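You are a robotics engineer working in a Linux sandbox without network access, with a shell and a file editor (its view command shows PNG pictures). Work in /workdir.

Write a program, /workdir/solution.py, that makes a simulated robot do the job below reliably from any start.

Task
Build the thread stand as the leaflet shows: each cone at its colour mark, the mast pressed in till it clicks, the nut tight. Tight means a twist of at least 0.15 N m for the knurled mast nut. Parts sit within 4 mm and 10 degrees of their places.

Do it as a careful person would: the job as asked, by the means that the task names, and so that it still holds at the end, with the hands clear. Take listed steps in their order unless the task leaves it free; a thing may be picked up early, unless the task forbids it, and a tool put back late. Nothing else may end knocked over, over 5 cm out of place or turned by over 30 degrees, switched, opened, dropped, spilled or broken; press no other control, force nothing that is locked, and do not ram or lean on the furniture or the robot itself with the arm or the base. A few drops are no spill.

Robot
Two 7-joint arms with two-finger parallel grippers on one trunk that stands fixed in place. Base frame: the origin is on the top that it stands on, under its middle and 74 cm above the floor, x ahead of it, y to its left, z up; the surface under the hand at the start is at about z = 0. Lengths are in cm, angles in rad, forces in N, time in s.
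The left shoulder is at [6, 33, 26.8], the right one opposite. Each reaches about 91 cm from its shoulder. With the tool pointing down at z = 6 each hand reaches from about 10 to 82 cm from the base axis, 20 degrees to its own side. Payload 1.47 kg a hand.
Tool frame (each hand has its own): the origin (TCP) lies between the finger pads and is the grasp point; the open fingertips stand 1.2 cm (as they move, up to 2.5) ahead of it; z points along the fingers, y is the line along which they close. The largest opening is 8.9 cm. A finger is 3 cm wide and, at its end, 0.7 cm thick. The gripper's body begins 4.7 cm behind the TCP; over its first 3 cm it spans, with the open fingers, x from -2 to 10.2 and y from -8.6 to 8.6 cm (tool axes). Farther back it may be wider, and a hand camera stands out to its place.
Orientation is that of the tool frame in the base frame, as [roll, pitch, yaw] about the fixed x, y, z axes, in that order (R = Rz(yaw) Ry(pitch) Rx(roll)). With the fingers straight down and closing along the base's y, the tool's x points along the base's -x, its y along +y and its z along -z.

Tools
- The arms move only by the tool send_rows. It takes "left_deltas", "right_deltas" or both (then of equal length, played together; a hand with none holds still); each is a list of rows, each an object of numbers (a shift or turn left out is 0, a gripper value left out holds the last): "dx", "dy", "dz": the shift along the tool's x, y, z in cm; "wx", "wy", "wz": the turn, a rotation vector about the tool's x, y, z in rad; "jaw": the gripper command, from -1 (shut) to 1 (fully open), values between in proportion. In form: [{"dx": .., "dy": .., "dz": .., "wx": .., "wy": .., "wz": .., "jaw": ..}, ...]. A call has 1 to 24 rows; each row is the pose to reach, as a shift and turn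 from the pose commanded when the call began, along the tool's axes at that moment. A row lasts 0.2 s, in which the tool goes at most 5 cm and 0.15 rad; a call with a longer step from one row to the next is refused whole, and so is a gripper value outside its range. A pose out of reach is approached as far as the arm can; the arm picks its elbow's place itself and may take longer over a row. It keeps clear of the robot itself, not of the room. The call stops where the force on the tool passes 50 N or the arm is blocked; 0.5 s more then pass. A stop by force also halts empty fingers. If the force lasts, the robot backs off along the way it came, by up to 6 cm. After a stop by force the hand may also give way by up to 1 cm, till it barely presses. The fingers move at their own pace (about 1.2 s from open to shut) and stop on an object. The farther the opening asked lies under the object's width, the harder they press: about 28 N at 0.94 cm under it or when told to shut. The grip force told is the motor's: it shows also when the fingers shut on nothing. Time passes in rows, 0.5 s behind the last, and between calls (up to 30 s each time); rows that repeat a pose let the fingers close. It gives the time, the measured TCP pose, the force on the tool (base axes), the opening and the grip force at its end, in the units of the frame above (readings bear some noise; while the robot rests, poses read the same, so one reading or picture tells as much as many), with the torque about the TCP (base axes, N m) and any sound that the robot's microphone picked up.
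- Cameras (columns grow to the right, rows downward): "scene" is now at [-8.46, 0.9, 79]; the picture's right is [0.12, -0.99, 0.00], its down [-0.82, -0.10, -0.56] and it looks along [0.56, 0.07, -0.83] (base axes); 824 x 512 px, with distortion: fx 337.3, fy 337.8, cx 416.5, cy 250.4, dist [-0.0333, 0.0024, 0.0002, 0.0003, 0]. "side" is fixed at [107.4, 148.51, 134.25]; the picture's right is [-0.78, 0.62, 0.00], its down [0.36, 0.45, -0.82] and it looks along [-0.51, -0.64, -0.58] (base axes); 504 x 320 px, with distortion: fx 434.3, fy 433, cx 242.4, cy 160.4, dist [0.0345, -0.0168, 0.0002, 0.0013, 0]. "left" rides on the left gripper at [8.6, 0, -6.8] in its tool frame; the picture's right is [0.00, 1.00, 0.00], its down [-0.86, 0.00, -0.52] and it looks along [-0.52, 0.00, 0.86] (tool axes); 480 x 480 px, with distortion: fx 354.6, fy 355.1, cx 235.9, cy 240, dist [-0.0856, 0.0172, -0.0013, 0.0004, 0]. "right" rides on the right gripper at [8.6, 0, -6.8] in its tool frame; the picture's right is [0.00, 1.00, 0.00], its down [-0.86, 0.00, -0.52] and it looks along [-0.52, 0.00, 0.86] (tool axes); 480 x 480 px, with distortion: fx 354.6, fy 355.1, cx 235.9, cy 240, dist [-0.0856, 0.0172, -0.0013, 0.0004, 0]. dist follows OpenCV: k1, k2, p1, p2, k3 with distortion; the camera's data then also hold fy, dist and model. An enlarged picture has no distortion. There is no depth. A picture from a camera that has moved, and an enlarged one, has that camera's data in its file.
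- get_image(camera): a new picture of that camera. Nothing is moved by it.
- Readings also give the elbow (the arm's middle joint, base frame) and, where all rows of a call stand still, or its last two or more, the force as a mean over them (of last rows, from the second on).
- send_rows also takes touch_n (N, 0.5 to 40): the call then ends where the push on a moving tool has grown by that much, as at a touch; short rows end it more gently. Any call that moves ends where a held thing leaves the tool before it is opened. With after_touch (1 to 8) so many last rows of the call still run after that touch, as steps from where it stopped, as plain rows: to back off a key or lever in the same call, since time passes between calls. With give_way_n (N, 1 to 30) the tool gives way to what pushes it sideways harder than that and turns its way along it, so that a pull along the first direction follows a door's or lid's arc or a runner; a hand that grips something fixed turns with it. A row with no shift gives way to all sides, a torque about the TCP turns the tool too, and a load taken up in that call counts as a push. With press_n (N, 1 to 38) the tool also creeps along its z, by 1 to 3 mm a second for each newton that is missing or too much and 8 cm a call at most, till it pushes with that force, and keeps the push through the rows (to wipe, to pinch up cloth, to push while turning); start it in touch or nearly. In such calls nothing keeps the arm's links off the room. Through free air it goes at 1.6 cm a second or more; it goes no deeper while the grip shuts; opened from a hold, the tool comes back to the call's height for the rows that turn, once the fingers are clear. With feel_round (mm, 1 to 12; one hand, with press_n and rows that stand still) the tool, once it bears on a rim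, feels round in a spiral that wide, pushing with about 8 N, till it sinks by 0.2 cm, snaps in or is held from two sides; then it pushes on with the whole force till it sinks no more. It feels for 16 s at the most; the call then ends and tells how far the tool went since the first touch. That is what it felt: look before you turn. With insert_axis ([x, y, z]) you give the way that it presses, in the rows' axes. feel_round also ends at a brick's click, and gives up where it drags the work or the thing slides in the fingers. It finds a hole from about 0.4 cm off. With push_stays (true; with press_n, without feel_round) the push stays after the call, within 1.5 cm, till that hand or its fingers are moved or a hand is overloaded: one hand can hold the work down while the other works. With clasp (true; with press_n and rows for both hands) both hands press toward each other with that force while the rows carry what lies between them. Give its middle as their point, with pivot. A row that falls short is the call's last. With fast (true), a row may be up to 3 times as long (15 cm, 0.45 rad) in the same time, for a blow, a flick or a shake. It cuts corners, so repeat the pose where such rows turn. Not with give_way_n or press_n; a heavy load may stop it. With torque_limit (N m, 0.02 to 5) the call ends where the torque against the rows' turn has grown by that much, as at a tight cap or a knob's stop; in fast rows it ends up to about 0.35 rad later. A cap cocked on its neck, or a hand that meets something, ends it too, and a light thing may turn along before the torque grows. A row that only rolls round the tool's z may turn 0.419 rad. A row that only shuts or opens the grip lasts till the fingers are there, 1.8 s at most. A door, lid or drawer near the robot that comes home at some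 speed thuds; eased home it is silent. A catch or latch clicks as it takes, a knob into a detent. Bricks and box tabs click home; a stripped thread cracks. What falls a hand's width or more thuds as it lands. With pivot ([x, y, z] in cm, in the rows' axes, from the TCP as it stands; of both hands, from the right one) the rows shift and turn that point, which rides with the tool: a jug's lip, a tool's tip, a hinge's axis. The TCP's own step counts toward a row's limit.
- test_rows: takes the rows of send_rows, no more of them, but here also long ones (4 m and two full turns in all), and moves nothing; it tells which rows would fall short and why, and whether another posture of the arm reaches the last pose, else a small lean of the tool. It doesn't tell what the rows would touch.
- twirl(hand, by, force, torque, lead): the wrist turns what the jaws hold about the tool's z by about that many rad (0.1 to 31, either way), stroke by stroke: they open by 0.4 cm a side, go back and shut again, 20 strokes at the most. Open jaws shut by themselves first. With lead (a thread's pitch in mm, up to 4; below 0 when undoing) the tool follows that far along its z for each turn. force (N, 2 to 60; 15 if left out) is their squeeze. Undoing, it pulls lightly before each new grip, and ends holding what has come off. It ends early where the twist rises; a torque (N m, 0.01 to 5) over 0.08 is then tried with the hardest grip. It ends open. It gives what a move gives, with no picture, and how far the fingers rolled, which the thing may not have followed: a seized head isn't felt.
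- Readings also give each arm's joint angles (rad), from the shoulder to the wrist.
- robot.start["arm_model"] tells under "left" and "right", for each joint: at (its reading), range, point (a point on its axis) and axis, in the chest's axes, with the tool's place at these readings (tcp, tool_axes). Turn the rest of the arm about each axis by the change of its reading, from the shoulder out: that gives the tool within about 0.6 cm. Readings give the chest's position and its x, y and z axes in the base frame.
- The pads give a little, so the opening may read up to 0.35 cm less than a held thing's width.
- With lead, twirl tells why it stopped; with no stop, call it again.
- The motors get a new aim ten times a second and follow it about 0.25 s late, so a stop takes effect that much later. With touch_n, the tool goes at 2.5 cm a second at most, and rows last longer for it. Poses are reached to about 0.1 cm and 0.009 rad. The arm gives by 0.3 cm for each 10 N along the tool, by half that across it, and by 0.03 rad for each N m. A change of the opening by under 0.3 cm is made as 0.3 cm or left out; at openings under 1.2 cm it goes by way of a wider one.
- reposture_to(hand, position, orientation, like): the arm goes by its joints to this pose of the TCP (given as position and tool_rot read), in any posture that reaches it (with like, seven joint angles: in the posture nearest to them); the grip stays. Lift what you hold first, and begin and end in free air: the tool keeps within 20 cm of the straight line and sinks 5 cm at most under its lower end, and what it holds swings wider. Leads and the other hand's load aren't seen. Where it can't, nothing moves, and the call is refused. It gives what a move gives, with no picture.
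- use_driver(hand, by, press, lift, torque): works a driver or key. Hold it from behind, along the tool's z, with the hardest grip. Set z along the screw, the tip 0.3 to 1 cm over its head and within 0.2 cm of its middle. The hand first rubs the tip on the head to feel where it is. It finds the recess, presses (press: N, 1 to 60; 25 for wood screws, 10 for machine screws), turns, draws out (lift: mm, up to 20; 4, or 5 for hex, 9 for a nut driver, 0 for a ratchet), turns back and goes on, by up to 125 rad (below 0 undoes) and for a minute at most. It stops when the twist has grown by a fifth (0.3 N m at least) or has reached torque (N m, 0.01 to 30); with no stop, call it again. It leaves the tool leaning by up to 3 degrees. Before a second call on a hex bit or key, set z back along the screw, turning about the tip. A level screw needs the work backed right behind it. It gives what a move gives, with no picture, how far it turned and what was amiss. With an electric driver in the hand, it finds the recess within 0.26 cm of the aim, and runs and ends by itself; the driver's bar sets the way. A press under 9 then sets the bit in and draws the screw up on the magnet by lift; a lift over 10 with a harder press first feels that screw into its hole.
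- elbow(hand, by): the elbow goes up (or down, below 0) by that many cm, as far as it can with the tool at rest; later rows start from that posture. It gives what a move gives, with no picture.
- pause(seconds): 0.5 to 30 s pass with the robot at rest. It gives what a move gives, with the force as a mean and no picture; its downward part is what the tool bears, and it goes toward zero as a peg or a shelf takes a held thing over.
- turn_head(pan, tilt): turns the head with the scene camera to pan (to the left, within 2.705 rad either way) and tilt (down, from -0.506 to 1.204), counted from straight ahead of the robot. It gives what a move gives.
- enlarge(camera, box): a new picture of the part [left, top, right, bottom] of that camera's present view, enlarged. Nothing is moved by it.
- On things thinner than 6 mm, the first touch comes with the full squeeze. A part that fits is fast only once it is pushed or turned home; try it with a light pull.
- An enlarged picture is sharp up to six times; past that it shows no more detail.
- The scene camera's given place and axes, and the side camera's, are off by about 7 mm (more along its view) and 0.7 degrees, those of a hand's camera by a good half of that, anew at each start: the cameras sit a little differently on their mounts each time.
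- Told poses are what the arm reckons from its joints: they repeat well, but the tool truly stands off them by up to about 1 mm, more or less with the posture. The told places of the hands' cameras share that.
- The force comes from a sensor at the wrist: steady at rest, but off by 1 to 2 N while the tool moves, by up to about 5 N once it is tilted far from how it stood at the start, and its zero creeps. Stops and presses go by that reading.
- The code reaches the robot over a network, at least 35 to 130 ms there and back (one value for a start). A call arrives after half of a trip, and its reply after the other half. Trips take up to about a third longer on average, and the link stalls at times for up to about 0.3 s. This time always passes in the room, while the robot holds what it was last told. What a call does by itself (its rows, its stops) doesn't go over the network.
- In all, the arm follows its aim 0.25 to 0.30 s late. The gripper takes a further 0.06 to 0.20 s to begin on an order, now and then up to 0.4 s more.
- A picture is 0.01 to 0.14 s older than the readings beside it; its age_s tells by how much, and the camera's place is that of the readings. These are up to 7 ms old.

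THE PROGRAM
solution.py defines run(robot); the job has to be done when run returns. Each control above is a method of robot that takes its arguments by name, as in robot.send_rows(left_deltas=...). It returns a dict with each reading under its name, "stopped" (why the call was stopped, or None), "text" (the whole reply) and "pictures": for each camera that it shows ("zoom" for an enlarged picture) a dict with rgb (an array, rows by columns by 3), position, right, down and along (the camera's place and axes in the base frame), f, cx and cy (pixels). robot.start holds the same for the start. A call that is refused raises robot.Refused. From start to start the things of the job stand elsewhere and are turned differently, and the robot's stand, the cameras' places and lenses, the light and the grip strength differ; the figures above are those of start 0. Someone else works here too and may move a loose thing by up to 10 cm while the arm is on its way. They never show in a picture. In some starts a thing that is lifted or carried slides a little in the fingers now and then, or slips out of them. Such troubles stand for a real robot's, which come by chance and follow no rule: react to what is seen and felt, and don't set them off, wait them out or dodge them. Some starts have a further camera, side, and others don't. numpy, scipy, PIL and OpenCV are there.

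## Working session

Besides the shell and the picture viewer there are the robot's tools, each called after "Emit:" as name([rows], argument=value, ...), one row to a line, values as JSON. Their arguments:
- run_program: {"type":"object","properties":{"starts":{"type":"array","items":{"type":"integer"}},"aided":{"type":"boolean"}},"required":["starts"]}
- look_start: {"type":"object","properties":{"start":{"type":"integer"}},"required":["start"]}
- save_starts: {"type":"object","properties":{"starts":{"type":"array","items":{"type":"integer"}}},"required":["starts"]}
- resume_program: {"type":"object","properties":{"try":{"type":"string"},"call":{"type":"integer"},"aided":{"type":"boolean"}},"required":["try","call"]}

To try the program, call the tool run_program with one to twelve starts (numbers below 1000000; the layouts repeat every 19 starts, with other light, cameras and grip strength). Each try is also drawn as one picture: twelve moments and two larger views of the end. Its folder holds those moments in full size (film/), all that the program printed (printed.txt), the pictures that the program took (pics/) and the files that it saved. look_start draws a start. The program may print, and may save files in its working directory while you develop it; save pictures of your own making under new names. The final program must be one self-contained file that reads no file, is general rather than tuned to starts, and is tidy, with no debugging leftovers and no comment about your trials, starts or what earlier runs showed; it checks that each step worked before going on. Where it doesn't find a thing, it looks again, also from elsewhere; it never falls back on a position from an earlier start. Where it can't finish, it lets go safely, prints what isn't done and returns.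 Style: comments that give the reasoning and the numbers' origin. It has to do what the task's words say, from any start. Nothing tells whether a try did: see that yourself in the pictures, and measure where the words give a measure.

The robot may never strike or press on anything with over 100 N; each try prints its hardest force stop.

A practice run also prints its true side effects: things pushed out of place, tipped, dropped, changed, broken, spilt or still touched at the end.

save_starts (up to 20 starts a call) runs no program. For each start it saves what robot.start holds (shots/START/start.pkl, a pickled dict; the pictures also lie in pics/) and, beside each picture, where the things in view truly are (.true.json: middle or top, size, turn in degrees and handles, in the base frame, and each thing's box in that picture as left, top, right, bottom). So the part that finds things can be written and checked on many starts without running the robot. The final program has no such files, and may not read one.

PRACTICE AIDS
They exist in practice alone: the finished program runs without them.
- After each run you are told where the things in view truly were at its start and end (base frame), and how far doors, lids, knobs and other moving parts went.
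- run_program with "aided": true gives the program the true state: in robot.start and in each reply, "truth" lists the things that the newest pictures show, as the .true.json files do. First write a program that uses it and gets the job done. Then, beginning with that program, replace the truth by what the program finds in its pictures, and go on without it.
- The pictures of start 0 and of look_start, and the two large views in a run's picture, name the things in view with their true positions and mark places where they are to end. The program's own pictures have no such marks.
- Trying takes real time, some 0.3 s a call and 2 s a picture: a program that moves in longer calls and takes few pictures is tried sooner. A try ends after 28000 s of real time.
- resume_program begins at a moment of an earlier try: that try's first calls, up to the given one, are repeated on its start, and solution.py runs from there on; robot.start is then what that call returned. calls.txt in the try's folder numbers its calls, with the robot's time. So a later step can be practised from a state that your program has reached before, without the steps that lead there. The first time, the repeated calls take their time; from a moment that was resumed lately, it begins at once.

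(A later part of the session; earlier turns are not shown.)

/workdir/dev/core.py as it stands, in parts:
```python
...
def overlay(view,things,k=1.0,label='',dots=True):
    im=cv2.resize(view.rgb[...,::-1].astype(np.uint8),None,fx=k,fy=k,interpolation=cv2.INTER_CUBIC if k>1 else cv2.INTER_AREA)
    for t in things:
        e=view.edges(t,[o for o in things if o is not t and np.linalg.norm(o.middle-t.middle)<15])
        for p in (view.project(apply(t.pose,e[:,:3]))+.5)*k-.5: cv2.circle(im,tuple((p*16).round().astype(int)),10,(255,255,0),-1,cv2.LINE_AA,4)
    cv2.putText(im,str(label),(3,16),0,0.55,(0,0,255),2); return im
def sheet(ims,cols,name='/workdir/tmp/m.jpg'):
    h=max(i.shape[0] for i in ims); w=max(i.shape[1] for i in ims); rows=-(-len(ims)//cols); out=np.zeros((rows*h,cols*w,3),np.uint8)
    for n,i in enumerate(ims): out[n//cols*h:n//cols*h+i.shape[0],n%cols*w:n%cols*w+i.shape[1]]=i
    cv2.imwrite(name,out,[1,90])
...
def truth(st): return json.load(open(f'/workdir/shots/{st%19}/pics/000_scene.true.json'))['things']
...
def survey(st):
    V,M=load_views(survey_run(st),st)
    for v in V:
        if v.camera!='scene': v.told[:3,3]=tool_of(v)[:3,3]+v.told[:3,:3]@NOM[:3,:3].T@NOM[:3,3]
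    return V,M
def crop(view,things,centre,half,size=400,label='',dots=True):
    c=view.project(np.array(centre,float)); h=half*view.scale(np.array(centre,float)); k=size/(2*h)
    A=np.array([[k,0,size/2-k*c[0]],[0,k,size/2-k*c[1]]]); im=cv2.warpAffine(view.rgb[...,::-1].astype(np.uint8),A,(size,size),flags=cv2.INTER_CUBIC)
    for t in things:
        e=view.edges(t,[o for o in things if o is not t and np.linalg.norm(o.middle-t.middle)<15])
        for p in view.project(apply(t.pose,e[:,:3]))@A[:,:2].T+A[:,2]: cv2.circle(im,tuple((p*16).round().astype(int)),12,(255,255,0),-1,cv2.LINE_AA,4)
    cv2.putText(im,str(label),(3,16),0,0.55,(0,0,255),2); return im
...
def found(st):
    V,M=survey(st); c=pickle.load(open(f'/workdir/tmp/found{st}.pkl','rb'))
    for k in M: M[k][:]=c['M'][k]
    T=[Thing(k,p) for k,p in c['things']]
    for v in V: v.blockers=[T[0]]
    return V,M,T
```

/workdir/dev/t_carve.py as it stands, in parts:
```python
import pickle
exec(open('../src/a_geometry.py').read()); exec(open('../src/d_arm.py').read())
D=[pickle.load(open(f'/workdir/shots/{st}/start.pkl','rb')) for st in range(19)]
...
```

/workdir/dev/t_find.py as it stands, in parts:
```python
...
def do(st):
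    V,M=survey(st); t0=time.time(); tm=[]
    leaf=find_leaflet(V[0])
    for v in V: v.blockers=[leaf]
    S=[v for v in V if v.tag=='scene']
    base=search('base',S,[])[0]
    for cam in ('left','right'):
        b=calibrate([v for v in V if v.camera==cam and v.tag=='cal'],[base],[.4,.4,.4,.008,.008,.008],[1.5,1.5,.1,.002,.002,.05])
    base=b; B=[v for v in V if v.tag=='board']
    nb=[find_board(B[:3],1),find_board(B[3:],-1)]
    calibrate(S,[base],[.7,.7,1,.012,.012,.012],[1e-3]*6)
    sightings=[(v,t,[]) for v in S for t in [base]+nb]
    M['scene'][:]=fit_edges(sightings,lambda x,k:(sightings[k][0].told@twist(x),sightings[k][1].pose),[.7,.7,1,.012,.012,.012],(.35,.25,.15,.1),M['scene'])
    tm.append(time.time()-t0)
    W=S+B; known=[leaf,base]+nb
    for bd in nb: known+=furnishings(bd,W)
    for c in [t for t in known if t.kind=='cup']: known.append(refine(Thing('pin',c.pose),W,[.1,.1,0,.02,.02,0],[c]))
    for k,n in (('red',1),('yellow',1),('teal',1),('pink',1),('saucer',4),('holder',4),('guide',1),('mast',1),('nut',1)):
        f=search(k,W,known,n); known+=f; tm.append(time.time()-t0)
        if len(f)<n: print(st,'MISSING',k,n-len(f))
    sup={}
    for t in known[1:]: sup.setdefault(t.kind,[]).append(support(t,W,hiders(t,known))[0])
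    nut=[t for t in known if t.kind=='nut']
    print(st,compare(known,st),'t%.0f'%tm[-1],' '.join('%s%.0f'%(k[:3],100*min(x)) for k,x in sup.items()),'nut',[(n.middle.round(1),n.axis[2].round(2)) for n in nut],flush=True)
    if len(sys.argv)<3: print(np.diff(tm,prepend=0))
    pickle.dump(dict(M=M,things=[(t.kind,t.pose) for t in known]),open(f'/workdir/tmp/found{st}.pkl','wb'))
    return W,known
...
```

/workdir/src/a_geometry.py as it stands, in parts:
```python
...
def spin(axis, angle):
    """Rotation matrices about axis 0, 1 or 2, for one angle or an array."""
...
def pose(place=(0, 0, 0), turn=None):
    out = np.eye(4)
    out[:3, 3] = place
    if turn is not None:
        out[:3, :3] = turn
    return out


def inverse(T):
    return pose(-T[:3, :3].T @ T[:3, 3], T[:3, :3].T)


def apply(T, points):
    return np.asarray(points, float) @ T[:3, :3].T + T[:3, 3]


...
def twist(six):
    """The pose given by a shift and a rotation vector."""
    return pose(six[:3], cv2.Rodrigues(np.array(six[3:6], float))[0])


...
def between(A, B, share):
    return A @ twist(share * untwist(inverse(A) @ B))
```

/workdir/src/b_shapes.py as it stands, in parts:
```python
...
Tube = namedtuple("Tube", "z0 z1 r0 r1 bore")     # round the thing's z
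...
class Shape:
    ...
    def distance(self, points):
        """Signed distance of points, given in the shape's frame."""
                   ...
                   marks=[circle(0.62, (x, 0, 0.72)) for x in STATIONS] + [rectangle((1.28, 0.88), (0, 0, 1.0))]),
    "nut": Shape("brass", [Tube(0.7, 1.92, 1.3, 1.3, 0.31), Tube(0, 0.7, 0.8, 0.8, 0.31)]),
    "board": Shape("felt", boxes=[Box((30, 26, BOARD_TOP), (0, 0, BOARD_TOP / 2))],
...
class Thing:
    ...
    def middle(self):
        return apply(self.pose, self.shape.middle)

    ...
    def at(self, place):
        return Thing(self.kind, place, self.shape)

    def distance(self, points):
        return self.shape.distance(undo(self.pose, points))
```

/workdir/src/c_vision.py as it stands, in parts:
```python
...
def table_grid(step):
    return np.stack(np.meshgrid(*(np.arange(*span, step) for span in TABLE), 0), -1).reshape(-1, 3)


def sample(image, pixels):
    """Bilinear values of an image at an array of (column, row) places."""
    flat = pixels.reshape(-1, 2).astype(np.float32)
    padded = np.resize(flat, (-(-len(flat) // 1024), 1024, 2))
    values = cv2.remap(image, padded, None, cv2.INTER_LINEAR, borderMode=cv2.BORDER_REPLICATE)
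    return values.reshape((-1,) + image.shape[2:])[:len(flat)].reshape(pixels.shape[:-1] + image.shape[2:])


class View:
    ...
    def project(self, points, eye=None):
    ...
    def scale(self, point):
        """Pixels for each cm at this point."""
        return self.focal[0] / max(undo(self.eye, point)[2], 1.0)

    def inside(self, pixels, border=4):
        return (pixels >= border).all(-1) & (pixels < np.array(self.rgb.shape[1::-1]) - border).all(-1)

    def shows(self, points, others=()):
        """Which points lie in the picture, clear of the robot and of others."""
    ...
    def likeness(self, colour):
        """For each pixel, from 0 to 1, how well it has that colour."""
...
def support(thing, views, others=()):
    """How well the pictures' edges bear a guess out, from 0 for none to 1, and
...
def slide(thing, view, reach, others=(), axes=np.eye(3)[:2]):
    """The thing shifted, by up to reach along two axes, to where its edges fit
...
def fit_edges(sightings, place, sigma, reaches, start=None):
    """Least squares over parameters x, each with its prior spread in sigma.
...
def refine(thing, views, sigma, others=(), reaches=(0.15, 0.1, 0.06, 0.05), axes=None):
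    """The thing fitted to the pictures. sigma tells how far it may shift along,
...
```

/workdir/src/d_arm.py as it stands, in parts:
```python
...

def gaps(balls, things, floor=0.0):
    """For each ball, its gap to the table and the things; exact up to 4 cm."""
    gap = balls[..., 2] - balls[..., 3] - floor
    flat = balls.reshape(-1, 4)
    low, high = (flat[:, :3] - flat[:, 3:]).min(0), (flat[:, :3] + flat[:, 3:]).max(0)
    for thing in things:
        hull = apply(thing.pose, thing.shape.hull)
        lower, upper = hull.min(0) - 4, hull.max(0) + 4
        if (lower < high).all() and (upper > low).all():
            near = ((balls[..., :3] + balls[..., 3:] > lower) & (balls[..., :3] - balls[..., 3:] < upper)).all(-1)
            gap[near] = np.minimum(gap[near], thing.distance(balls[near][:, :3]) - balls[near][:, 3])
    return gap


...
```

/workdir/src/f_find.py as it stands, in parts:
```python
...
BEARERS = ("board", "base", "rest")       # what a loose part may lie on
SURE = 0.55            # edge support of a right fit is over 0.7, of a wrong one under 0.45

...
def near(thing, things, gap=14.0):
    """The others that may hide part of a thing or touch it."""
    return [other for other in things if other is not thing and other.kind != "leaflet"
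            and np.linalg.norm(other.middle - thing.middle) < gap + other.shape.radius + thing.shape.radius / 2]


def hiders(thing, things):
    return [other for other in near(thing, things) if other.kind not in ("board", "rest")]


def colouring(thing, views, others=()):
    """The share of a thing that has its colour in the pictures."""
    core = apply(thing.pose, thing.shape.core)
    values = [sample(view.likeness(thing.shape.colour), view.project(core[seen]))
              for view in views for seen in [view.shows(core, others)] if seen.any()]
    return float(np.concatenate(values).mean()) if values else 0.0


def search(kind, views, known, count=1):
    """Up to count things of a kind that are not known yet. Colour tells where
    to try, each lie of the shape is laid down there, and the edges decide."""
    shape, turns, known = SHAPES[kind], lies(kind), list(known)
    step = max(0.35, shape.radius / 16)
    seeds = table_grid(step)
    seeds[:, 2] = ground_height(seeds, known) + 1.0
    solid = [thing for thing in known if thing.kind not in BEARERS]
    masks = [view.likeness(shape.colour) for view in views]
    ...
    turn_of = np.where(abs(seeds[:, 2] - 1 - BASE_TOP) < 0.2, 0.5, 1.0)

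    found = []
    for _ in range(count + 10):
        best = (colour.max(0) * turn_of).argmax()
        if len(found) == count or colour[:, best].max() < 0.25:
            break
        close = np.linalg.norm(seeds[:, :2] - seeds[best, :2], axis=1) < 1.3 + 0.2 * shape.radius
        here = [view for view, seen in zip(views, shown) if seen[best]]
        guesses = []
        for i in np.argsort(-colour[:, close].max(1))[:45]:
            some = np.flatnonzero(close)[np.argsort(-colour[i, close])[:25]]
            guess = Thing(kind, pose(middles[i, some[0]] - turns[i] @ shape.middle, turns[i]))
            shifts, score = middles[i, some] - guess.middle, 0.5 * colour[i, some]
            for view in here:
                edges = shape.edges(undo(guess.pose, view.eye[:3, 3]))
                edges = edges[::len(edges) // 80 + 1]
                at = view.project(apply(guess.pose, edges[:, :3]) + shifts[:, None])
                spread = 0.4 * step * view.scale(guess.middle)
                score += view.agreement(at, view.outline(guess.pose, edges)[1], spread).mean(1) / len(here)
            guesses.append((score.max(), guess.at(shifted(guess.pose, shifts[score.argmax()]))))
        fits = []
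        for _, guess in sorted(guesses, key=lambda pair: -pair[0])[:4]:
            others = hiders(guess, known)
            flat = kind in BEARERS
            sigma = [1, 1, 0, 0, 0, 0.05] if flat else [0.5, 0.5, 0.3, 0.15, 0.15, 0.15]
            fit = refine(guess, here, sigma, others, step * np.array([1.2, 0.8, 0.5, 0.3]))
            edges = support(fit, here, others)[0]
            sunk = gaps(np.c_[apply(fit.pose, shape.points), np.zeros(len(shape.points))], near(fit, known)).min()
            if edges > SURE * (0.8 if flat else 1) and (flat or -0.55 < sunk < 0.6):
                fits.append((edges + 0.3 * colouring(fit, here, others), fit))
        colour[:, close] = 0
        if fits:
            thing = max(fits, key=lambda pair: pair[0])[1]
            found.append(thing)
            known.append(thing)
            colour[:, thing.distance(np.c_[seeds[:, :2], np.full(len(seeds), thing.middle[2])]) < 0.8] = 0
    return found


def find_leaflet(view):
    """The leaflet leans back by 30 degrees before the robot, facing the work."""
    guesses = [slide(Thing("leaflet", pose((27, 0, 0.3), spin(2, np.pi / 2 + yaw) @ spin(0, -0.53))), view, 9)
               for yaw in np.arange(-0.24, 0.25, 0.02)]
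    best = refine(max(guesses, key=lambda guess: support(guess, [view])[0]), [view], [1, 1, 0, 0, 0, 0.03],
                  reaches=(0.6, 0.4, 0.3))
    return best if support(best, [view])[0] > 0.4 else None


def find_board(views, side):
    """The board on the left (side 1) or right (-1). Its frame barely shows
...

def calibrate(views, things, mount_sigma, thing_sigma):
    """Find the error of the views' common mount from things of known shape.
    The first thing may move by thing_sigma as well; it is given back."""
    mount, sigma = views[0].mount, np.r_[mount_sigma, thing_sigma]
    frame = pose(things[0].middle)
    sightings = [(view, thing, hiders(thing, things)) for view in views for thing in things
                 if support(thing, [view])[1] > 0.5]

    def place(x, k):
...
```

View /workdir/tmp/m.jpg

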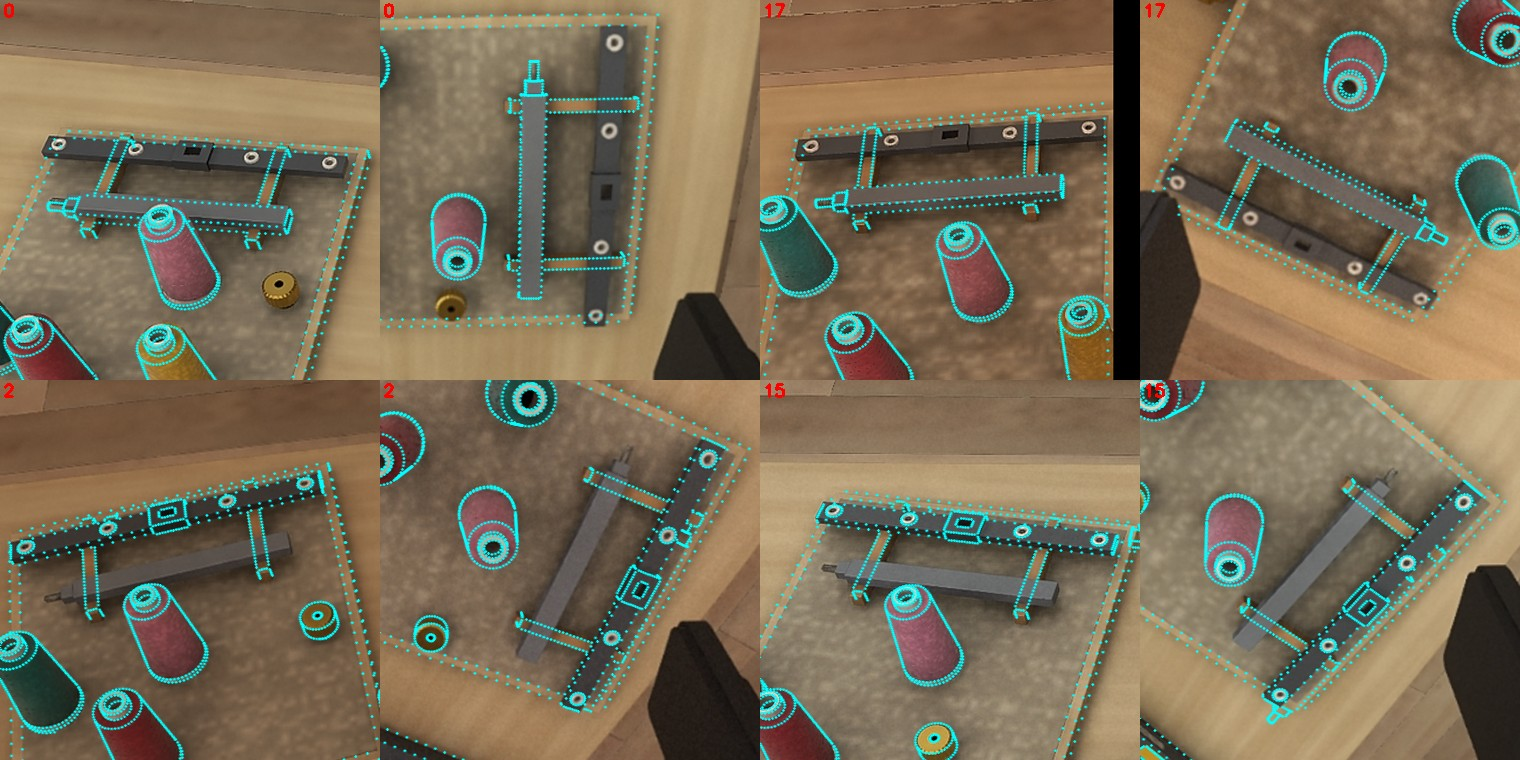

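```bash
cd /workdir; python3 - <<'E'
s=open('src/f_find.py').read()
s=s.replace('''        here = [view for view, seen in zip(views, shown) if seen[best]]
''','''        here = [view for view in views if view.inside(view.project(seeds[close])).any()]
''')
a=s.index("def calibrate(")
s=s[:a]+'''def calibrate(sightings, mount_sigma, thing_sigma=np.zeros(6)):
    """Find the error of a camera's mount from things of known shape. Each
    sighting is a view, a thing, and the pose in which the view seems to show
    it. The things may move together by thing_sigma; that move is given back."""
    mount, sigma = sightings[0][0].mount, np.r_[mount_sigma, thing_sigma] + 1e-6
    frame = pose(sightings[0][1].middle)
    pixels = [view.project(apply(seeming, thing.shape.hull)) for view, thing, seeming in sightings]

    def move(x):
        return frame @ twist(x[6:]) @ inverse(frame)

    def place(x, k):
        return sightings[k][0].told @ twist(x[:6]), move(x) @ sightings[k][1].pose

    def misses(x):
        off = [view.project(apply(where, thing.shape.hull), eye) - pixels[k]
               for k, (view, thing, _) in enumerate(sightings) for eye, where in [place(x, k)]]
        return np.r_[np.ravel(np.vstack(off)) / 3, x / sigma]

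    x = least_squares(misses, np.zeros(12), x_scale=sigma, loss="soft_l1").x
    x = fit_edges([(view, thing, ()) for view, thing, _ in sightings], place, sigma, (0.2, 0.12, 0.08, 0.08), x)
    mount[:] = x[:6]
    return move(x)


def sight(thing, view):
    """The sighting of a thing by a camera that may still be 2 cm off, or None."""
    seen = refine(slide(thing, view, 3.0), [view], [0.5, 0.5, 0.5, 0.02, 0.02, 0.03], (), (0.5, 0.3, 0.15))
    edges, share = support(seen, [view])
    return (view, thing, seen.pose) if edges > SURE and share > 0.4 else None
'''
open('src/f_find.py','w').write(s)
s=open('/workdir/dev/t_find.py').read()
a=s.index("    for cam in ('left','right'):"); b=s.index("    W=S+B;")
s=s[:a]+'''    bb=[]
    for cam in ('left','right'):
        sg=[sight(base,v) for v in V if v.camera==cam and v.tag=='cal']
        if None in sg: print(st,cam,'unsighted',sg.count(None))
        bb.append(base.at(calibrate([x for x in sg if x],[.4,.4,.4,.008,.008,.008],[1.5,1.5,.1,.002,.002,.05])@base.pose))
    seeming=base.pose; base=bb[0].at(between(bb[0].pose,bb[1].pose,.5)); B=[v for v in V if v.tag=='board']
    nb=[find_board(B[:3],1),find_board(B[3:],-1)]
    SS=[.7,.7,1,.012,.012,.012]
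    calibrate([(v,base,seeming) for v in S if support(base,[v])[1]>.3],SS)
    pairs=[(base,base.pose)]+[(b,find_board(S,side).pose) for b,side in zip(nb,(1,-1))]
    calibrate([(v,t,p) for v in S for t,p in pairs if support(t,[v])[1]>.3],SS)
    tm.append(time.time()-t0); print('   d',(bb[0].middle-bb[1].middle).round(2),end=' ')
'''+s[b:]
open('/workdir/dev/t_find.py','w').write(s)
E
export OMP_NUM_THREADS=1; python3 dev/t_find.py 0 1 2 3 4 5 6 7 8 9 > tmp/o1 2>&1 & python3 dev/t_find.py 10 11 12 13 14 15 16 17 18 > tmp/o2 2>&1; wait; cat tmp/o1 tmp/o2 | sed 's/array//g; s/np.float64//g; s/red.*pin.. sau/sau/; s/[()]//g'
```

```text
   d [-0.13 -0.03  0.25] 0 ['saucer@[58.5, -7.8, 1.8] d=[ 0.26 -0.07 -0.31] tilt 0/0'] t40 bas79 boa70 res50 cup56 pin39 sau85 hol70 gui72 mas69 nut75 nut [[45.5, 34. ,  2.2], 1.0]
   d [0.02 0.01 0.09] 1 [] t44 bas81 boa74 res54 cup68 pin44 sau87 hol77 gui75 mas66 nut79 nut [[50.8, 27.1,  2.2], 1.0]
   d [-0.04 -0.1  -0.06] 2 ['yellow@[40.4, 6.9, 2.6] d=[ 0.1   0.2  -0.51] tilt 90/84'] t45 bas85 boa74 res47 cup67 pin42 sau82 hol74 gui79 mas68 nut78 nut [[49.1, 15.8,  2.1], 1.0]
   d [-0.04 -0.13  0.13] 3 [] t44 bas87 boa74 res50 cup67 pin39 sau85 hol90 gui80 mas68 nut75 nut [[43.8, 23.5,  2.2], 0.99]
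   d [ 0.07 -0.01  0.02] 4 [] t40 bas90 boa70 res52 cup66 pin50 sau77 hol79 gui79 mas67 nut81 nut [[46.5, 15.8,  2.2], 1.0]
   d [ 0.04 -0.03 -0.06] 5 [] t32 bas84 boa75 res49 cup75 pin44 sau86 hol80 gui75 mas67 nut80 nut [[45.6, 27.1,  2.2], 1.0]
   d [ 0.04 -0.02  0.09] 6 MISSING nut 1
6 ['saucer@[61.3, -48.8, 1.8] d=[-0.07 -0.11  0.06] tilt 180/0', 'saucer@[64.3, -29.9, 1.8] d=[ 0.07 -0.1   0.14] tilt 177/0'] t32 bas86 boa73 res55 cup64 pin50 sau82 hol79 gui82 mas71 nut []
   d [-0.17  0.06 -0.03] 7 [] t32 bas85 boa73 res34 cup66 pin49 sau76 hol74 gui64 mas62 nut80 nut [[47.7, 37.2,  2.2], 1.0]
   d [-0.09  0.09 -0.18] 8 [] t31 bas85 boa75 res42 cup68 pin49 sau73 hol74 gui78 mas64 nut81 nut [[41.1, 16.8,  2. ], 1.0]
   d [ 0.1   0.05 -0.17] 9 [] t30 bas84 boa77 res41 cup68 pin52 sau76 hol76 gui71 mas61 nut76 nut [[40.5, 28.3,  2.1], 1.0]
   d [-0.02  0.05 -0.06] 10 [] t34 bas89 boa71 res48 cup68 pin49 sau75 hol92 gui80 mas68 nut56 nut [[41.7, 31.4,  1.1], -0.0]
   d [ 0.01 -0.01 -0.01] 11 ['saucer@[33.3, -8.5, 1.4] d=[ 0.04 -0.02 -0.05] tilt 159/19'] t45 bas87 boa74 res55 cup68 pin47 sau81 hol72 gui71 mas64 nut79 nut [[46.7, 34.9,  2.2], 1.0]
   d [-0.03  0.13 -0.1 ] 12 [] t42 bas87 boa74 res47 cup65 pin48 sau86 hol76 gui80 mas65 nut69 nut [[51.2, 15.6,  1. ], -1.0]
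   d [-0.01 -0.06 -0.  ] 13 MISSING nut 1
13 [] t50 bas90 boa70 res48 cup69 pin52 sau88 hol83 gui80 mas70 nut []
   d [ 0.16 -0.09  0.02] 14 [] t42 bas88 boa74 res56 cup64 pin53 sau78 hol86 gui80 mas67 nut80 nut [[47.5, 35.6,  2.2], 1.0]
   d [ 0.05 -0.01 -0.1 ] 15 [] t31 bas90 boa72 res49 cup71 pin48 sau85 hol90 gui82 mas67 nut80 nut [[39.6, 28.8,  2.1], 1.0]
   d [ 0.1   0.06 -0.03] 16 MISSING saucer 1
16 ['saucer@[33.0, -36.3, 1.5] d=[11.71 -3.2   0.38] tilt 0/22'] t30 bas86 boa73 res49 cup68 pin48 sau85 hol84 gui79 mas66 nut77 nut [[39.8, 17.2,  2.2], 1.0]
   d [ 0.17  0.05 -0.35] 17 MISSING saucer 2
17 MISSING nut 1
17 ['saucer@[54.5, -49.5, 1.8] d=[ 0.2  22.96  0.02] tilt 1/7', 'saucer@[62.6, -42.2, 1.4] d=[-7.9  15.66  0.42] tilt 1/19', 'yellow@[37.7, 12.1, 5.3] d=[ 0.33 -0.11 -0.24] tilt 0/0', 'holder@[34.8, -52.5, 1.1] d=[0.21 0.06 0.25] tilt 93/95', 'teal@[48.5, 34.1, 5.3] d=[-0.09  0.14 -0.27] tilt 1/0'] t44 bas81 boa56 res28 cup57 pin38 sau85 hol78 gui72 mas65 nut []
   d [ 0.1   0.01 -0.07] 18 [] t30 bas87 boa76 res50 cup74 pin49 sau85 hol79 gui81 mas68 nut69 nut [[43. , -1.7,  1. ], -1.0]
```

```bash
cd /workdir; cat > tmp/c.py <<'E'
exec(open('/workdir/dev/core.py').read())
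np.set_printoptions(precision=2)
for st in map(int,sys.argv[1:]):
    V,M=survey(st); b=truth(st)[0]; base=Thing('base',pose((*b['centre'][:2],0),spin(2,np.radians(b['yaw'])))); o=[]
    for cam in ('left','right'):
        vs=[v for v in V if v.camera==cam and v.tag=='cal']; sg=[x for x in [sight(base,v) for v in vs] if x]
        for zs in (.3,.02):
            t=base.at(calibrate(sg,[.4,.4,.4,.008,.008,.008],[1.5,1.5,zs,.002,.002,.05])@base.pose)
            res=np.array([refine(t,[v],[.3,.3,.3,0,0,0]).middle-t.middle for v in vs])
            o.append(f"{t.middle-base.middle} rms {np.sqrt((res**2).sum(1).mean()):.2f}")
    print(st,b['centre'][2],*o,flush=True)
E
export OMP_NUM_THREADS=1; python3 tmp/c.py 0 1 2 3 4 5 6 7 8 9 > tmp/o1 2>&1 & python3 tmp/c.py 10 11 12 13 14 15 16 17 18 > tmp/o2 2>&1; wait; cat tmp/o1 tmp/o2
```

```text
0 1.8 [ 0.    0.06 -0.01] rms 0.03 [ 0.01  0.06 -0.01] rms 0.08 [ 0.13  0.08 -0.27] rms 0.07 [ 0.13  0.02 -0.  ] rms 0.20
1 1.8 [ 0.01  0.02 -0.03] rms 0.03 [-0.02 -0.14  0.01] rms 0.31 [-0.01  0.01 -0.12] rms 0.04 [-0.02  0.   -0.05] rms 0.04
2 1.8 [-0.1  -0.06 -0.03] rms 0.03 [-0.1  -0.06 -0.01] rms 0.04 [-0.05  0.04  0.04] rms 0.03 [-0.06  0.06 -0.  ] rms 0.19
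3 1.8 [ 0.03 -0.19  0.05] rms 0.04 [ 0.03 -0.19  0.01] rms 0.04 [ 0.07 -0.06 -0.13] rms 0.02 [ 0.07 -0.07 -0.05] rms 0.02
4 1.8 [ 0.05  0.03 -0.07] rms 0.02 [-0.01  0.05  0.  ] rms 0.49 [-0.02  0.03 -0.12] rms 0.05 [-0.07  0.13  0.  ] rms 0.27
5 1.8 [-0.05 -0.07 -0.05] rms 0.02 [-0.12 -0.13  0.  ] rms 0.14 [-0.1  -0.03  0.02] rms 0.02 [-0.04 -0.15  0.  ] rms 0.08
6 1.8 [0.01 0.01 0.08] rms 0.01 [ 0.05  0.03 -0.01] rms 0.19 [-0.03  0.03 -0.02] rms 0.03 [-0.03  0.03 -0.01] rms 0.03
7 1.8 [-0.04  0.02 -0.08] rms 0.03 [-0.11 -0.02 -0.01] rms 0.15 [ 0.13 -0.04 -0.05] rms 0.02 [ 0.19 -0.12  0.01] rms 0.19
8 1.8 [-0.05  0.11 -0.16] rms 0.03 [-0.05  0.12 -0.08] rms 0.04 [0.04 0.02 0.03] rms 0.02 [0.06 0.01 0.  ] rms 0.18
9 1.8 [ 0.17  0.08 -0.15] rms 0.03 [ 0.16  0.09 -0.08] rms 0.03 [0.07 0.03 0.04] rms 0.03 [ 0.   -0.04  0.  ] rms 0.18
10 1.8 [-0.03  0.02 -0.1 ] rms 0.01 [-0.03  0.01 -0.05] rms 0.01 [-0.01 -0.04  0.01] rms 0.02 [-0.02 -0.02 -0.  ] rms 0.22
11 1.8 [ 0.02 -0.02 -0.01] rms 0.03 [ 0.1  -0.16  0.  ] rms 0.21 [ 0.   -0.01  0.02] rms 0.01 [-0.06 -0.02 -0.01] rms 0.21
12 1.8 [ 0.04  0.18 -0.02] rms 0.04 [-0.    0.16 -0.  ] rms 0.31 [0.07 0.05 0.1 ] rms 0.02 [0.08 0.05 0.04] rms 0.02
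13 1.8 [-0.01 -0.06 -0.01] rms 0.02 [-0.01 -0.06 -0.  ] rms 0.02 [-0.    0.01 -0.03] rms 0.02 [-0.03 -0.    0.  ] rms 0.18
14 1.8 [ 0.1  -0.11  0.  ] rms 0.04 [ 0.14 -0.17 -0.  ] rms 0.23 [-0.06 -0.02 -0.01] rms 0.04 [-0.06 -0.02 -0.  ] rms 0.04
15 1.8 [ 0.03 -0.04 -0.11] rms 0.02 [ 0.07  0.06 -0.  ] rms 0.17 [-0.02 -0.02 -0.02] rms 0.02 [ 0.02 -0.1   0.01] rms 0.15
16 1.8 [0.15 0.12 0.05] rms 0.03 [0.15 0.11 0.01] rms 0.03 [0.05 0.05 0.06] rms 0.02 [0.05 0.05 0.03] rms 0.02
17 1.8 [ 0.16  0.08 -0.41] rms 0.10 [0.11 0.16 0.01] rms 0.27 [-0.02  0.03 -0.01] rms 0.05 [-0.07 -0.08  0.  ] rms 0.20
18 1.8 [ 0.1   0.07 -0.04] rms 0.02 [ 0.1   0.07 -0.02] rms 0.02 [0.   0.06 0.03] rms 0.03 [0.   0.06 0.01] rms 0.03
```

```bash
cd /workdir; cat > tmp/c.py <<'E'
exec(open('/workdir/dev/core.py').read())
np.set_printoptions(precision=2)
ims=[]
for st,cam in ((0,'right'),(17,'left')):
    V,M=survey(st); b=truth(st)[0]; base=Thing('base',pose((*b['centre'][:2],0),spin(2,np.radians(b['yaw'])))); o=[]
    vs=[v for v in V if v.camera==cam and v.tag=='cal']
    for zs in (.3,.04):
        M[cam][:]=0
        sg=[x for x in [sight(base,v) for v in vs] if x]
        t=base.at(calibrate(sg,[.4,.4,.4,.008,.008,.008],[1.5,1.5,zs,.002,.002,.05])@base.pose)
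        print(st,len(sg),t.middle-base.middle,M[cam]*[1,1,1,100,100,100])
        for v in vs: print('  ',refine(slide(t,v,.6),[v],[.3,.3,.3,0,0,0]).middle-t.middle,v.eye[:3,2],'%.2f'%support(t,[v])[0],np.array(v.last[cam+'_joint angles']))
    ims+=[overlay(v,[t],.63) for v in vs]
sheet(ims,5)
E
python3 tmp/c.py
```

```text
0 5 [ 0.13  0.08 -0.27] [-0.26 -0.19  0.15 -0.46 -0.8   0.89]
   [0.05 0.   0.05] [-0.26  0.16 -0.95] 0.94 [ 0.87  0.48 -0.01  1.31 -0.24  1.31  1.45]
   [-0.1   0.01 -0.01] [ 0.26 -0.46 -0.85] 0.90 [ 0.9   0.6   0.01  1.38 -0.02  1.15 -1.18]
   [-0.01  0.02  0.04] [ 0.66  0.37 -0.66] 0.94 [ 0.92 -0.17  0.07  2.37 -0.2   0.68 -2.54]
   [-0.02 -0.02 -0.01] [-0.46 -0.26 -0.85] 0.93 [ 0.87  0.73 -0.09  1.18  0.07  1.25  0.26]
   [ 0.01 -0.07  0.02] [ 0.01  0.76 -0.65] 0.95 [ 0.72  0.17 -0.11  2.07  0.39  0.76  1.91]
0 5 [ 0.09  0.08 -0.08] [-0.32 -0.05  0.02 -0.37 -0.58  0.84]
   [0.01 0.02 0.02] [-0.26  0.16 -0.95] 0.94 [ 0.87  0.48 -0.01  1.31 -0.24  1.31  1.45]
   [-0.04 -0.02 -0.03] [ 0.26 -0.46 -0.85] 0.93 [ 0.9   0.6   0.01  1.38 -0.02  1.15 -1.18]
   [0.   0.04 0.01] [ 0.66  0.37 -0.66] 0.94 [ 0.92 -0.17  0.07  2.37 -0.2   0.68 -2.54]
   [-0.   -0.04 -0.03] [-0.46 -0.26 -0.85] 0.94 [ 0.87  0.73 -0.09  1.18  0.07  1.25  0.26]
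   [ 0.04 -0.09  0.01] [ 0.    0.76 -0.65] 0.94 [ 0.72  0.17 -0.11  2.07  0.39  0.76  1.91]
17 5 [ 0.16  0.08 -0.41] [-0.18  0.3   0.48 -0.54 -0.1  -0.41]
   [-0.01  0.   -0.02] [-0.15  0.27 -0.95] 0.92 [ 0.7   0.33  0.03  1.58  0.07  1.   -0.35]
   [0.05 0.01 0.01] [-0.01 -0.53 -0.85] 0.92 [ 0.76  0.36 -0.09  1.77  0.04  1.02  2.22]
   [-0.01 -0.01  0.01] [ 0.53 -0.   -0.85] 0.95 [ 0.83  0.16  0.04  1.78 -0.01  1.19 -2.26]
   [0.04 0.02 0.04] [-0.53  0.   -0.85] 0.94 [ 0.76  0.58 -0.09  1.43  0.06  1.15  0.65]
   [-0.08  0.1  -0.17] [ 0.38  0.65 -0.66] 0.85 [ 0.99  0.72  0.05  1.17 -0.3   1.41 -0.99]
17 5 [ 0.15  0.09 -0.21] [-0.2   0.47  0.3  -0.34 -0.01 -0.98]
   [-0.03  0.02 -0.02] [-0.15  0.26 -0.95] 0.92 [ 0.7   0.33  0.03  1.58  0.07  1.   -0.35]
   [0.06 0.01 0.03] [-0.   -0.53 -0.85] 0.92 [ 0.76  0.36 -0.09  1.77  0.04  1.02  2.22]
   [-0.   -0.   -0.03] [ 0.53  0.   -0.85] 0.95 [ 0.83  0.16  0.04  1.78 -0.01  1.19 -2.26]
   [0.04 0.02 0.03] [-0.53  0.   -0.85] 0.94 [ 0.76  0.58 -0.09  1.43  0.06  1.15  0.65]
   [-0.11  0.04 -0.17] [ 0.38  0.65 -0.66] 0.79 [ 0.99  0.72  0.05  1.17 -0.3   1.41 -0.99]
```

```bash
cd /workdir; sed -i 's/\[1.5,1.5,.1,.002,.002,.05\]/[1.5,1.5,0,.002,.002,.05]/' dev/t_find.py; cat > tmp/c.py <<'E'
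exec(open('/workdir/dev/core.py').read())
ims=[]
for st,c in ((6,None),(13,None),(17,None),(10,(41.7,31.4,1.2)),(16,(33,-36.3,1.5))):
    V,M,T=found(st); S=[v for v in V if v.tag=='scene']; W=S+[v for v in V if v.tag=='board']
    if c is None:
        g=table_grid(.3); g[:,2]=1.3; bd=[t for t in T if t.kind=='board'][0]
        g=g[(np.linalg.norm(g-bd.middle,axis=1)<22)&(gaps(np.c_[g,0*g[:,0]],[t for t in T if t.kind in('yellow','base')],-9)>1)]
        sc=sum(sample(cv2.GaussianBlur(v.likeness('brass'),(0,0),.5*v.scale(bd.middle)),v.project(g))*v.shows(g,[t for t in T if t.kind in('yellow','base')]) for v in W); c=g[sc.argmax()]; print(st,c)
    vs=[v for v in W if v.inside(v.project(np.array(c)))][:5]
    ims+=[crop(v,[t for t in T[1:] if np.linalg.norm(t.middle-c)<1.5],c,4,270,st) for v in vs]+[np.zeros((270,270,3),np.uint8)]*(5-len(vs))
sheet(ims,5)
E
python3 tmp/c.py
```

```text
6 [43.8 11.   1.3]
13 [53.1 11.6  1.3]
17 [45.9  9.2  1.3]
```

View /workdir/tmp/m.jpg

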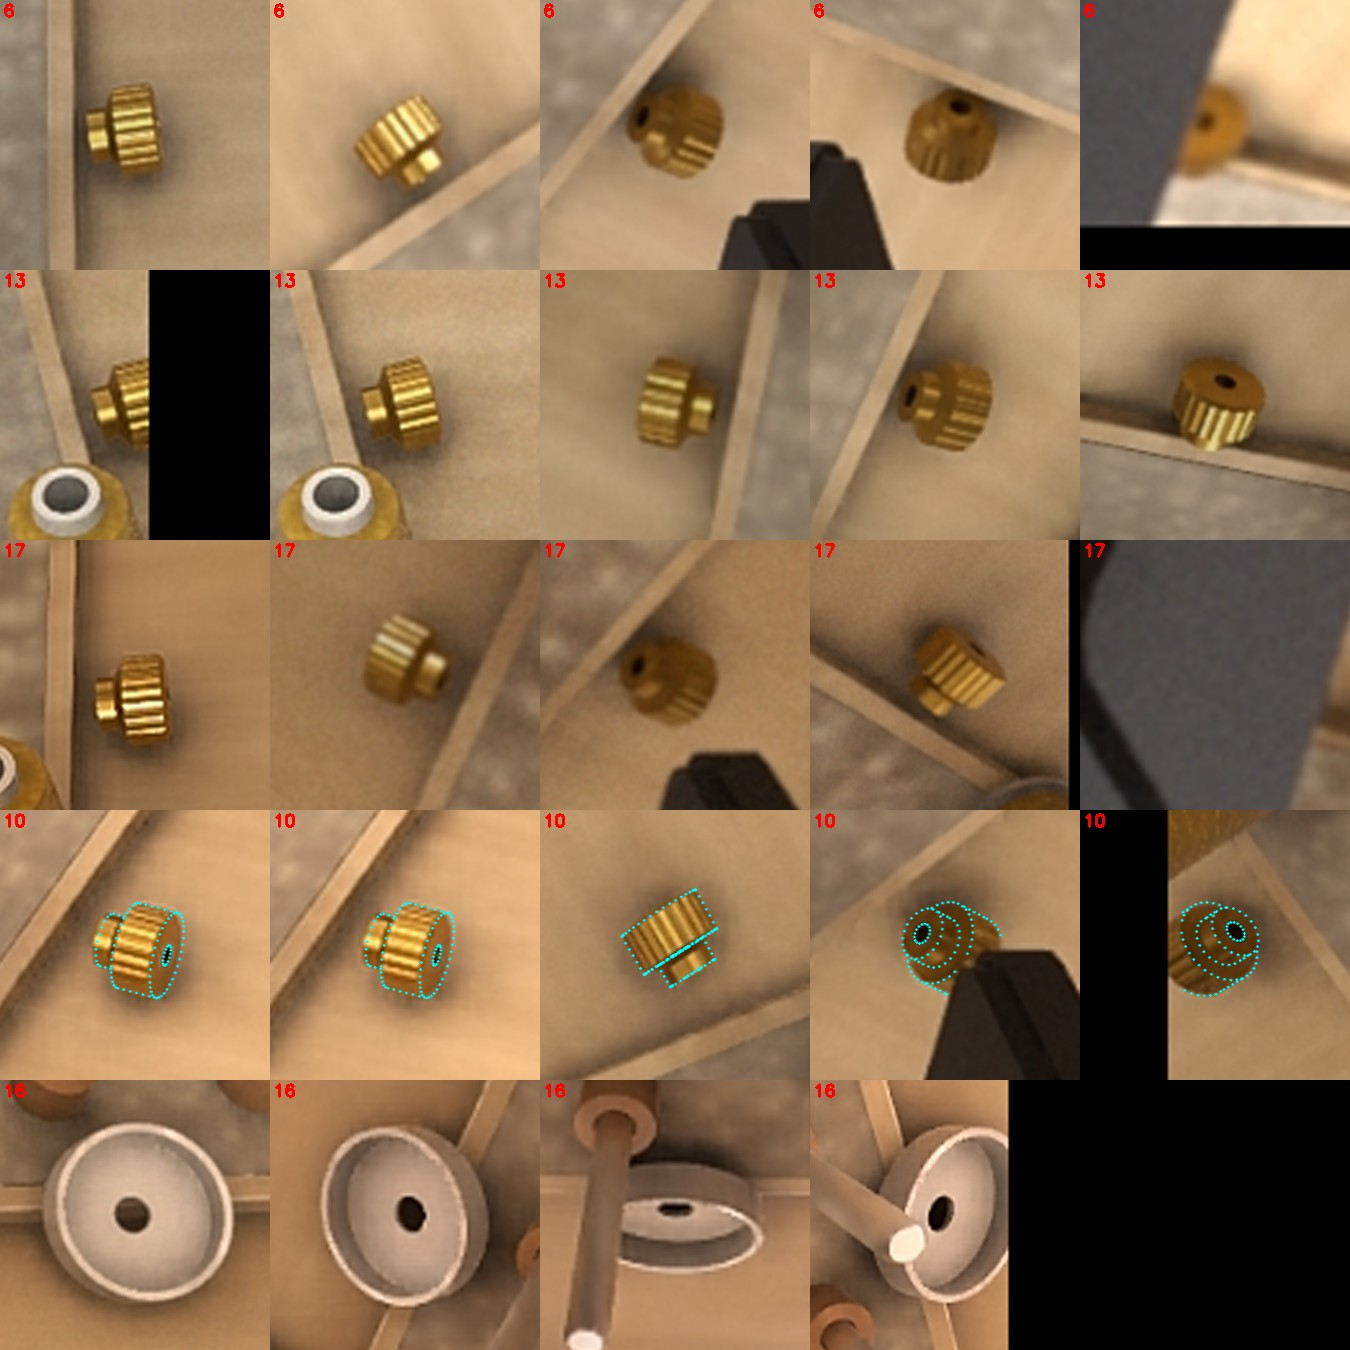

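```bash
cd /workdir; python3 - <<'E'
s=open('src/b_shapes.py').read()
s=s.replace('''[Tube(0.7, 1.92, 1.3, 1.3, 0.31), Tube(0, 0.7, 0.8, 0.8, 0.31)]''','''[Tube(0.8, 1.95, 1.3, 1.3, 0.31), Tube(0, 0.55, 0.78, 0.78, 0.31)]''')
open('src/b_shapes.py','w').write(s)
s=open('src/f_find.py').read()
a=s.index("        fits = []"); b=s.index("def find_leaflet")
s=s[:a]+'''        fits = []
        for _, guess in sorted(guesses, key=lambda pair: -pair[0])[:5]:
            others = hiders(guess, known)
            sigma = [1, 1, 0, 0, 0, 0.05] if kind == "base" else [0.5, 0.5, 0.3, 0.15, 0.15, 0.15]
            fit = refine(guess, here, sigma, others, step * np.array([1.2, 0.8, 0.5, 0.3]))
            sunk = gaps(specks(fit), near(fit, known)).min()
            if DBG: print('      ',kind,fit.middle,fit.axis,'sup %.2f col %.2f sunk %.2f'%(support(fit, here, others)[0],colouring(fit, here, others),sunk),evidence(fit, here, others))
            if support(fit, here, others)[0] > SURE and colouring(fit, here, others) > 0.25 and abs(sunk) < 0.6:
                fits.append(fit)
        colour[:, close] = 0
        if fits:
            thing = max(fits, key=lambda fit: evidence(fit, here, hiders(fit, known)))
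            found.append(thing)
            known.append(thing)
            colour[:, thing.distance(np.c_[seeds[:, :2], np.full(len(seeds), thing.middle[2])]) < 0.8] = 0
    return found


'''+s[b:]
s=s.replace('''def search(''','''def evidence(thing, views, others):
    """For choosing between two fits at one place. It counts the edges that are
    borne out, since a saucer taken for upside down explains fewer, but as well."""
    return sum((support(thing, [view], others)[0] - 0.4) * len(view.edges(thing, others)) for view in views)


def search(''').replace('''SURE = 0.55            # edge support of a right fit is over 0.7, of a wrong one under 0.45''','''DBG=False
SURE = 0.48            # edge support of a right fit is 0.55 to 0.9, of a wrong one under 0.42''')
open('src/f_find.py','w').write(s)
s=open('src/d_arm.py').read()
s=s.replace('''def gaps(balls''','''def specks(thing):
    """A thing's surface as balls of no size."""
    return np.c_[apply(thing.pose, thing.shape.points), np.zeros(len(thing.shape.points))]


def gaps(balls''')
open('src/d_arm.py','w').write(s)
E
export OMP_NUM_THREADS=1; python3 dev/t_find.py 0 2 6 10 11 > tmp/o1 2>&1 & python3 dev/t_find.py 13 16 17 12 > tmp/o2 2>&1; wait; cat tmp/o1 tmp/o2 | sed 's/array//g; s/np.float64//g; s/red.*pin.. sau/sau/; s/[()]//g'
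```

```text
   d [-0.15 -0.04  0.  ] 0 ['saucer@[62.5, -27.7, 1.8] d=[ 0.09 -0.16 -0.21] tilt 179/0', 'saucer@[58.5, -7.8, 1.8] d=[ 0.26 -0.14 -0.33] tilt 179/0', 'saucer@[51.4, -22.1, 1.8] d=[ 0.19 -0.13 -0.12] tilt 177/0', 'saucer@[59.2, -18.4, 1.8] d=[ 0.15 -0.12 -0.32] tilt 180/0', 'holder@[30.5, -24.0, 1.1] d=[ 0.03 -0.09 -0.31] tilt 93/95'] t36 bas77 boa66 res43 cup50 pin37 sau81 hol66 gui68 mas66 nut74 nut [[45.5, 34. ,  2.1], 1.0]
   d [-0.04 -0.11  0.  ] 2 MISSING saucer 2
2 ['saucer@[62.8, -48.3, 1.8] d=[ 0.01  0.03 -0.3 ] tilt 178/0', 'saucer@[51.2, -49.8, 1.8] d=[11.61  1.53 -0.3 ] tilt 178/7', 'yellow@[40.4, 6.9, 2.6] d=[ 0.29  0.45 -0.74] tilt 95/84', 'saucer@[63.0, -26.4, 1.8] d=[ 0.05  0.01 -0.36] tilt 179/0', 'saucer@[44.7, -34.3, 1.8] d=[18.35  7.91 -0.36] tilt 179/0'] t34 bas80 boa63 res31 cup60 pin31 sau78 hol72 gui78 mas64 nut78 nut [[49.1, 15.8,  2. ], 1.0]
   d [ 0.03 -0.04  0.  ] 6 ['saucer@[61.3, -48.8, 1.8] d=[-0.12 -0.13 -0.13] tilt 178/0', 'saucer@[51.2, -37.9, 1.8] d=[-0.01 -0.12 -0.2 ] tilt 179/0', 'saucer@[64.3, -29.9, 1.8] d=[ 0.04 -0.1  -0.14] tilt 176/0', 'saucer@[55.3, -28.1, 1.8] d=[-0.03 -0.13 -0.25] tilt 180/0'] t32 bas86 boa65 res40 cup56 pin45 sau82 hol76 gui82 mas72 nut50 nut [[44. , 11.4,  1. ], 0.0]
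   d [-0.03  0.04  0.  ] 10 ['saucer@[63.0, -25.2, 1.6] d=[ 0.18  0.07 -0.52] tilt 26/25', 'holder@[54.3, -17.0, 2.9] d=[-0.02  0.09 -0.31] tilt 1/0', 'saucer@[61.1, -17.1, 1.8] d=[ 0.05 -0.03 -0.42] tilt 176/0', 'saucer@[60.3, -9.0, 1.8] d=[ 0.04 -0.02 -0.4 ] tilt 180/0', 'holder@[40.0, -5.5, 2.9] d=[ 0.    0.1  -0.31] tilt 1/0', 'saucer@[48.6, -8.2, 1.8] d=[ 0.02  0.03 -0.35] tilt 180/0'] t38 bas88 boa61 res9 cup42 pin38 sau73 hol89 gui51 mas56 nut55 nut [[41.7, 31.4,  1. ], 0.0]
   d [ 0.   -0.03 -0.  ] 11 ['saucer@[44.0, -15.8, 1.8] d=[ 0.    0.03 -0.34] tilt 176/0', 'saucer@[59.7, -17.3, 1.8] d=[ 0.01 -0.11 -0.29] tilt 177/0', 'saucer@[33.3, -8.5, 1.4] d=[-0.05 -0.   -0.42] tilt 160/19', 'holder@[32.2, -18.8, 1.1] d=[-0.25  0.08 -0.37] tilt 97/95', 'saucer@[63.5, -10.0, 1.8] d=[-0.19 -0.17 -0.2 ] tilt 175/7'] t52 bas85 boa66 res44 cup43 pin33 sau79 hol57 gui60 mas59 nut77 nut [[46.7, 35. ,  2. ], 0.99]
   d [-0.02 -0.08 -0.  ] 13 MISSING nut 1
13 ['saucer@[51.4, -36.4, 1.8] d=[-0.    0.01 -0.24] tilt 179/0', 'pin@[39.5, -41.0, 5.7] d=[-0.29  0.13  0.  ] tilt 0/0', 'saucer@[60.4, -38.5, 1.8] d=[-0.04 -0.06 -0.26] tilt 177/0', 'saucer@[60.4, -28.4, 1.8] d=[ 0.08 -0.05 -0.18] tilt 178/0', 'teal@[42.7, 34.2, 5.3] d=[ 0.05  0.01 -0.31] tilt 0/0', 'saucer@[52.7, -26.8, 1.8] d=[-0.02 -0.04 -0.28] tilt 180/0', 'holder@[32.0, -43.2, 1.1] d=[-0.08 -0.   -0.34] tilt 95/95'] t43 bas87 boa62 res31 cup43 pin27 sau84 hol82 gui79 mas70 nut []
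   d [ 0.09  0.08 -0.  ] 16 MISSING saucer 1
16 ['saucer@[59.0, -46.5, 1.8] d=[-0.04 -0.02 -0.04] tilt 178/0', 'saucer@[60.9, -39.0, 1.8] d=[-0.01 -0.08 -0.17] tilt 180/0', 'holder@[62.0, -54.9, 1.1] d=[-0.31  0.09  0.14] tilt 92/95', 'saucer@[33.0, -36.3, 1.5] d=[11.72 -3.22  0.16] tilt 179/22', 'saucer@[44.7, -39.5, 1.8] d=[ 0.02 -0.02 -0.14] tilt 179/0'] t35 bas87 boa60 res14 cup56 pin42 sau83 hol81 gui75 mas63 nut78 nut [[39.8, 17.2,  1.9], 1.0]
   d [ 0.14  0.06 -0.  ] 17 MISSING saucer 2
17 ['saucer@[54.5, -49.5, 1.8] d=[ 0.3  22.91 -0.13] tilt 0/7', 'saucer@[62.6, -42.2, 1.4] d=[-7.8  15.61  0.27] tilt 0/19', 'yellow@[37.7, 12.1, 5.3] d=[ 0.39 -0.15 -0.18] tilt 0/0', 'teal@[48.5, 34.1, 5.3] d=[-0.11  0.14 -0.31] tilt 1/0', 'saucer@[45.3, -28.2, 1.8] d=[ 0.11  0.04 -0.11] tilt 176/0'] t43 bas81 boa56 res25 cup57 pin35 sau81 hol72 gui68 mas63 nut51 nut [[47.2, -6.4,  2.9], 0.69]
   d [-0.05  0.14 -0.  ] 12 ['saucer@[60.2, -20.4, 1.8] d=[ 0.18  0.01 -0.27] tilt 1/0', 'sau81 hol73 gui71 mas58 nut71 nut [[51.4, 15.7,  0.7], -1.0]
```

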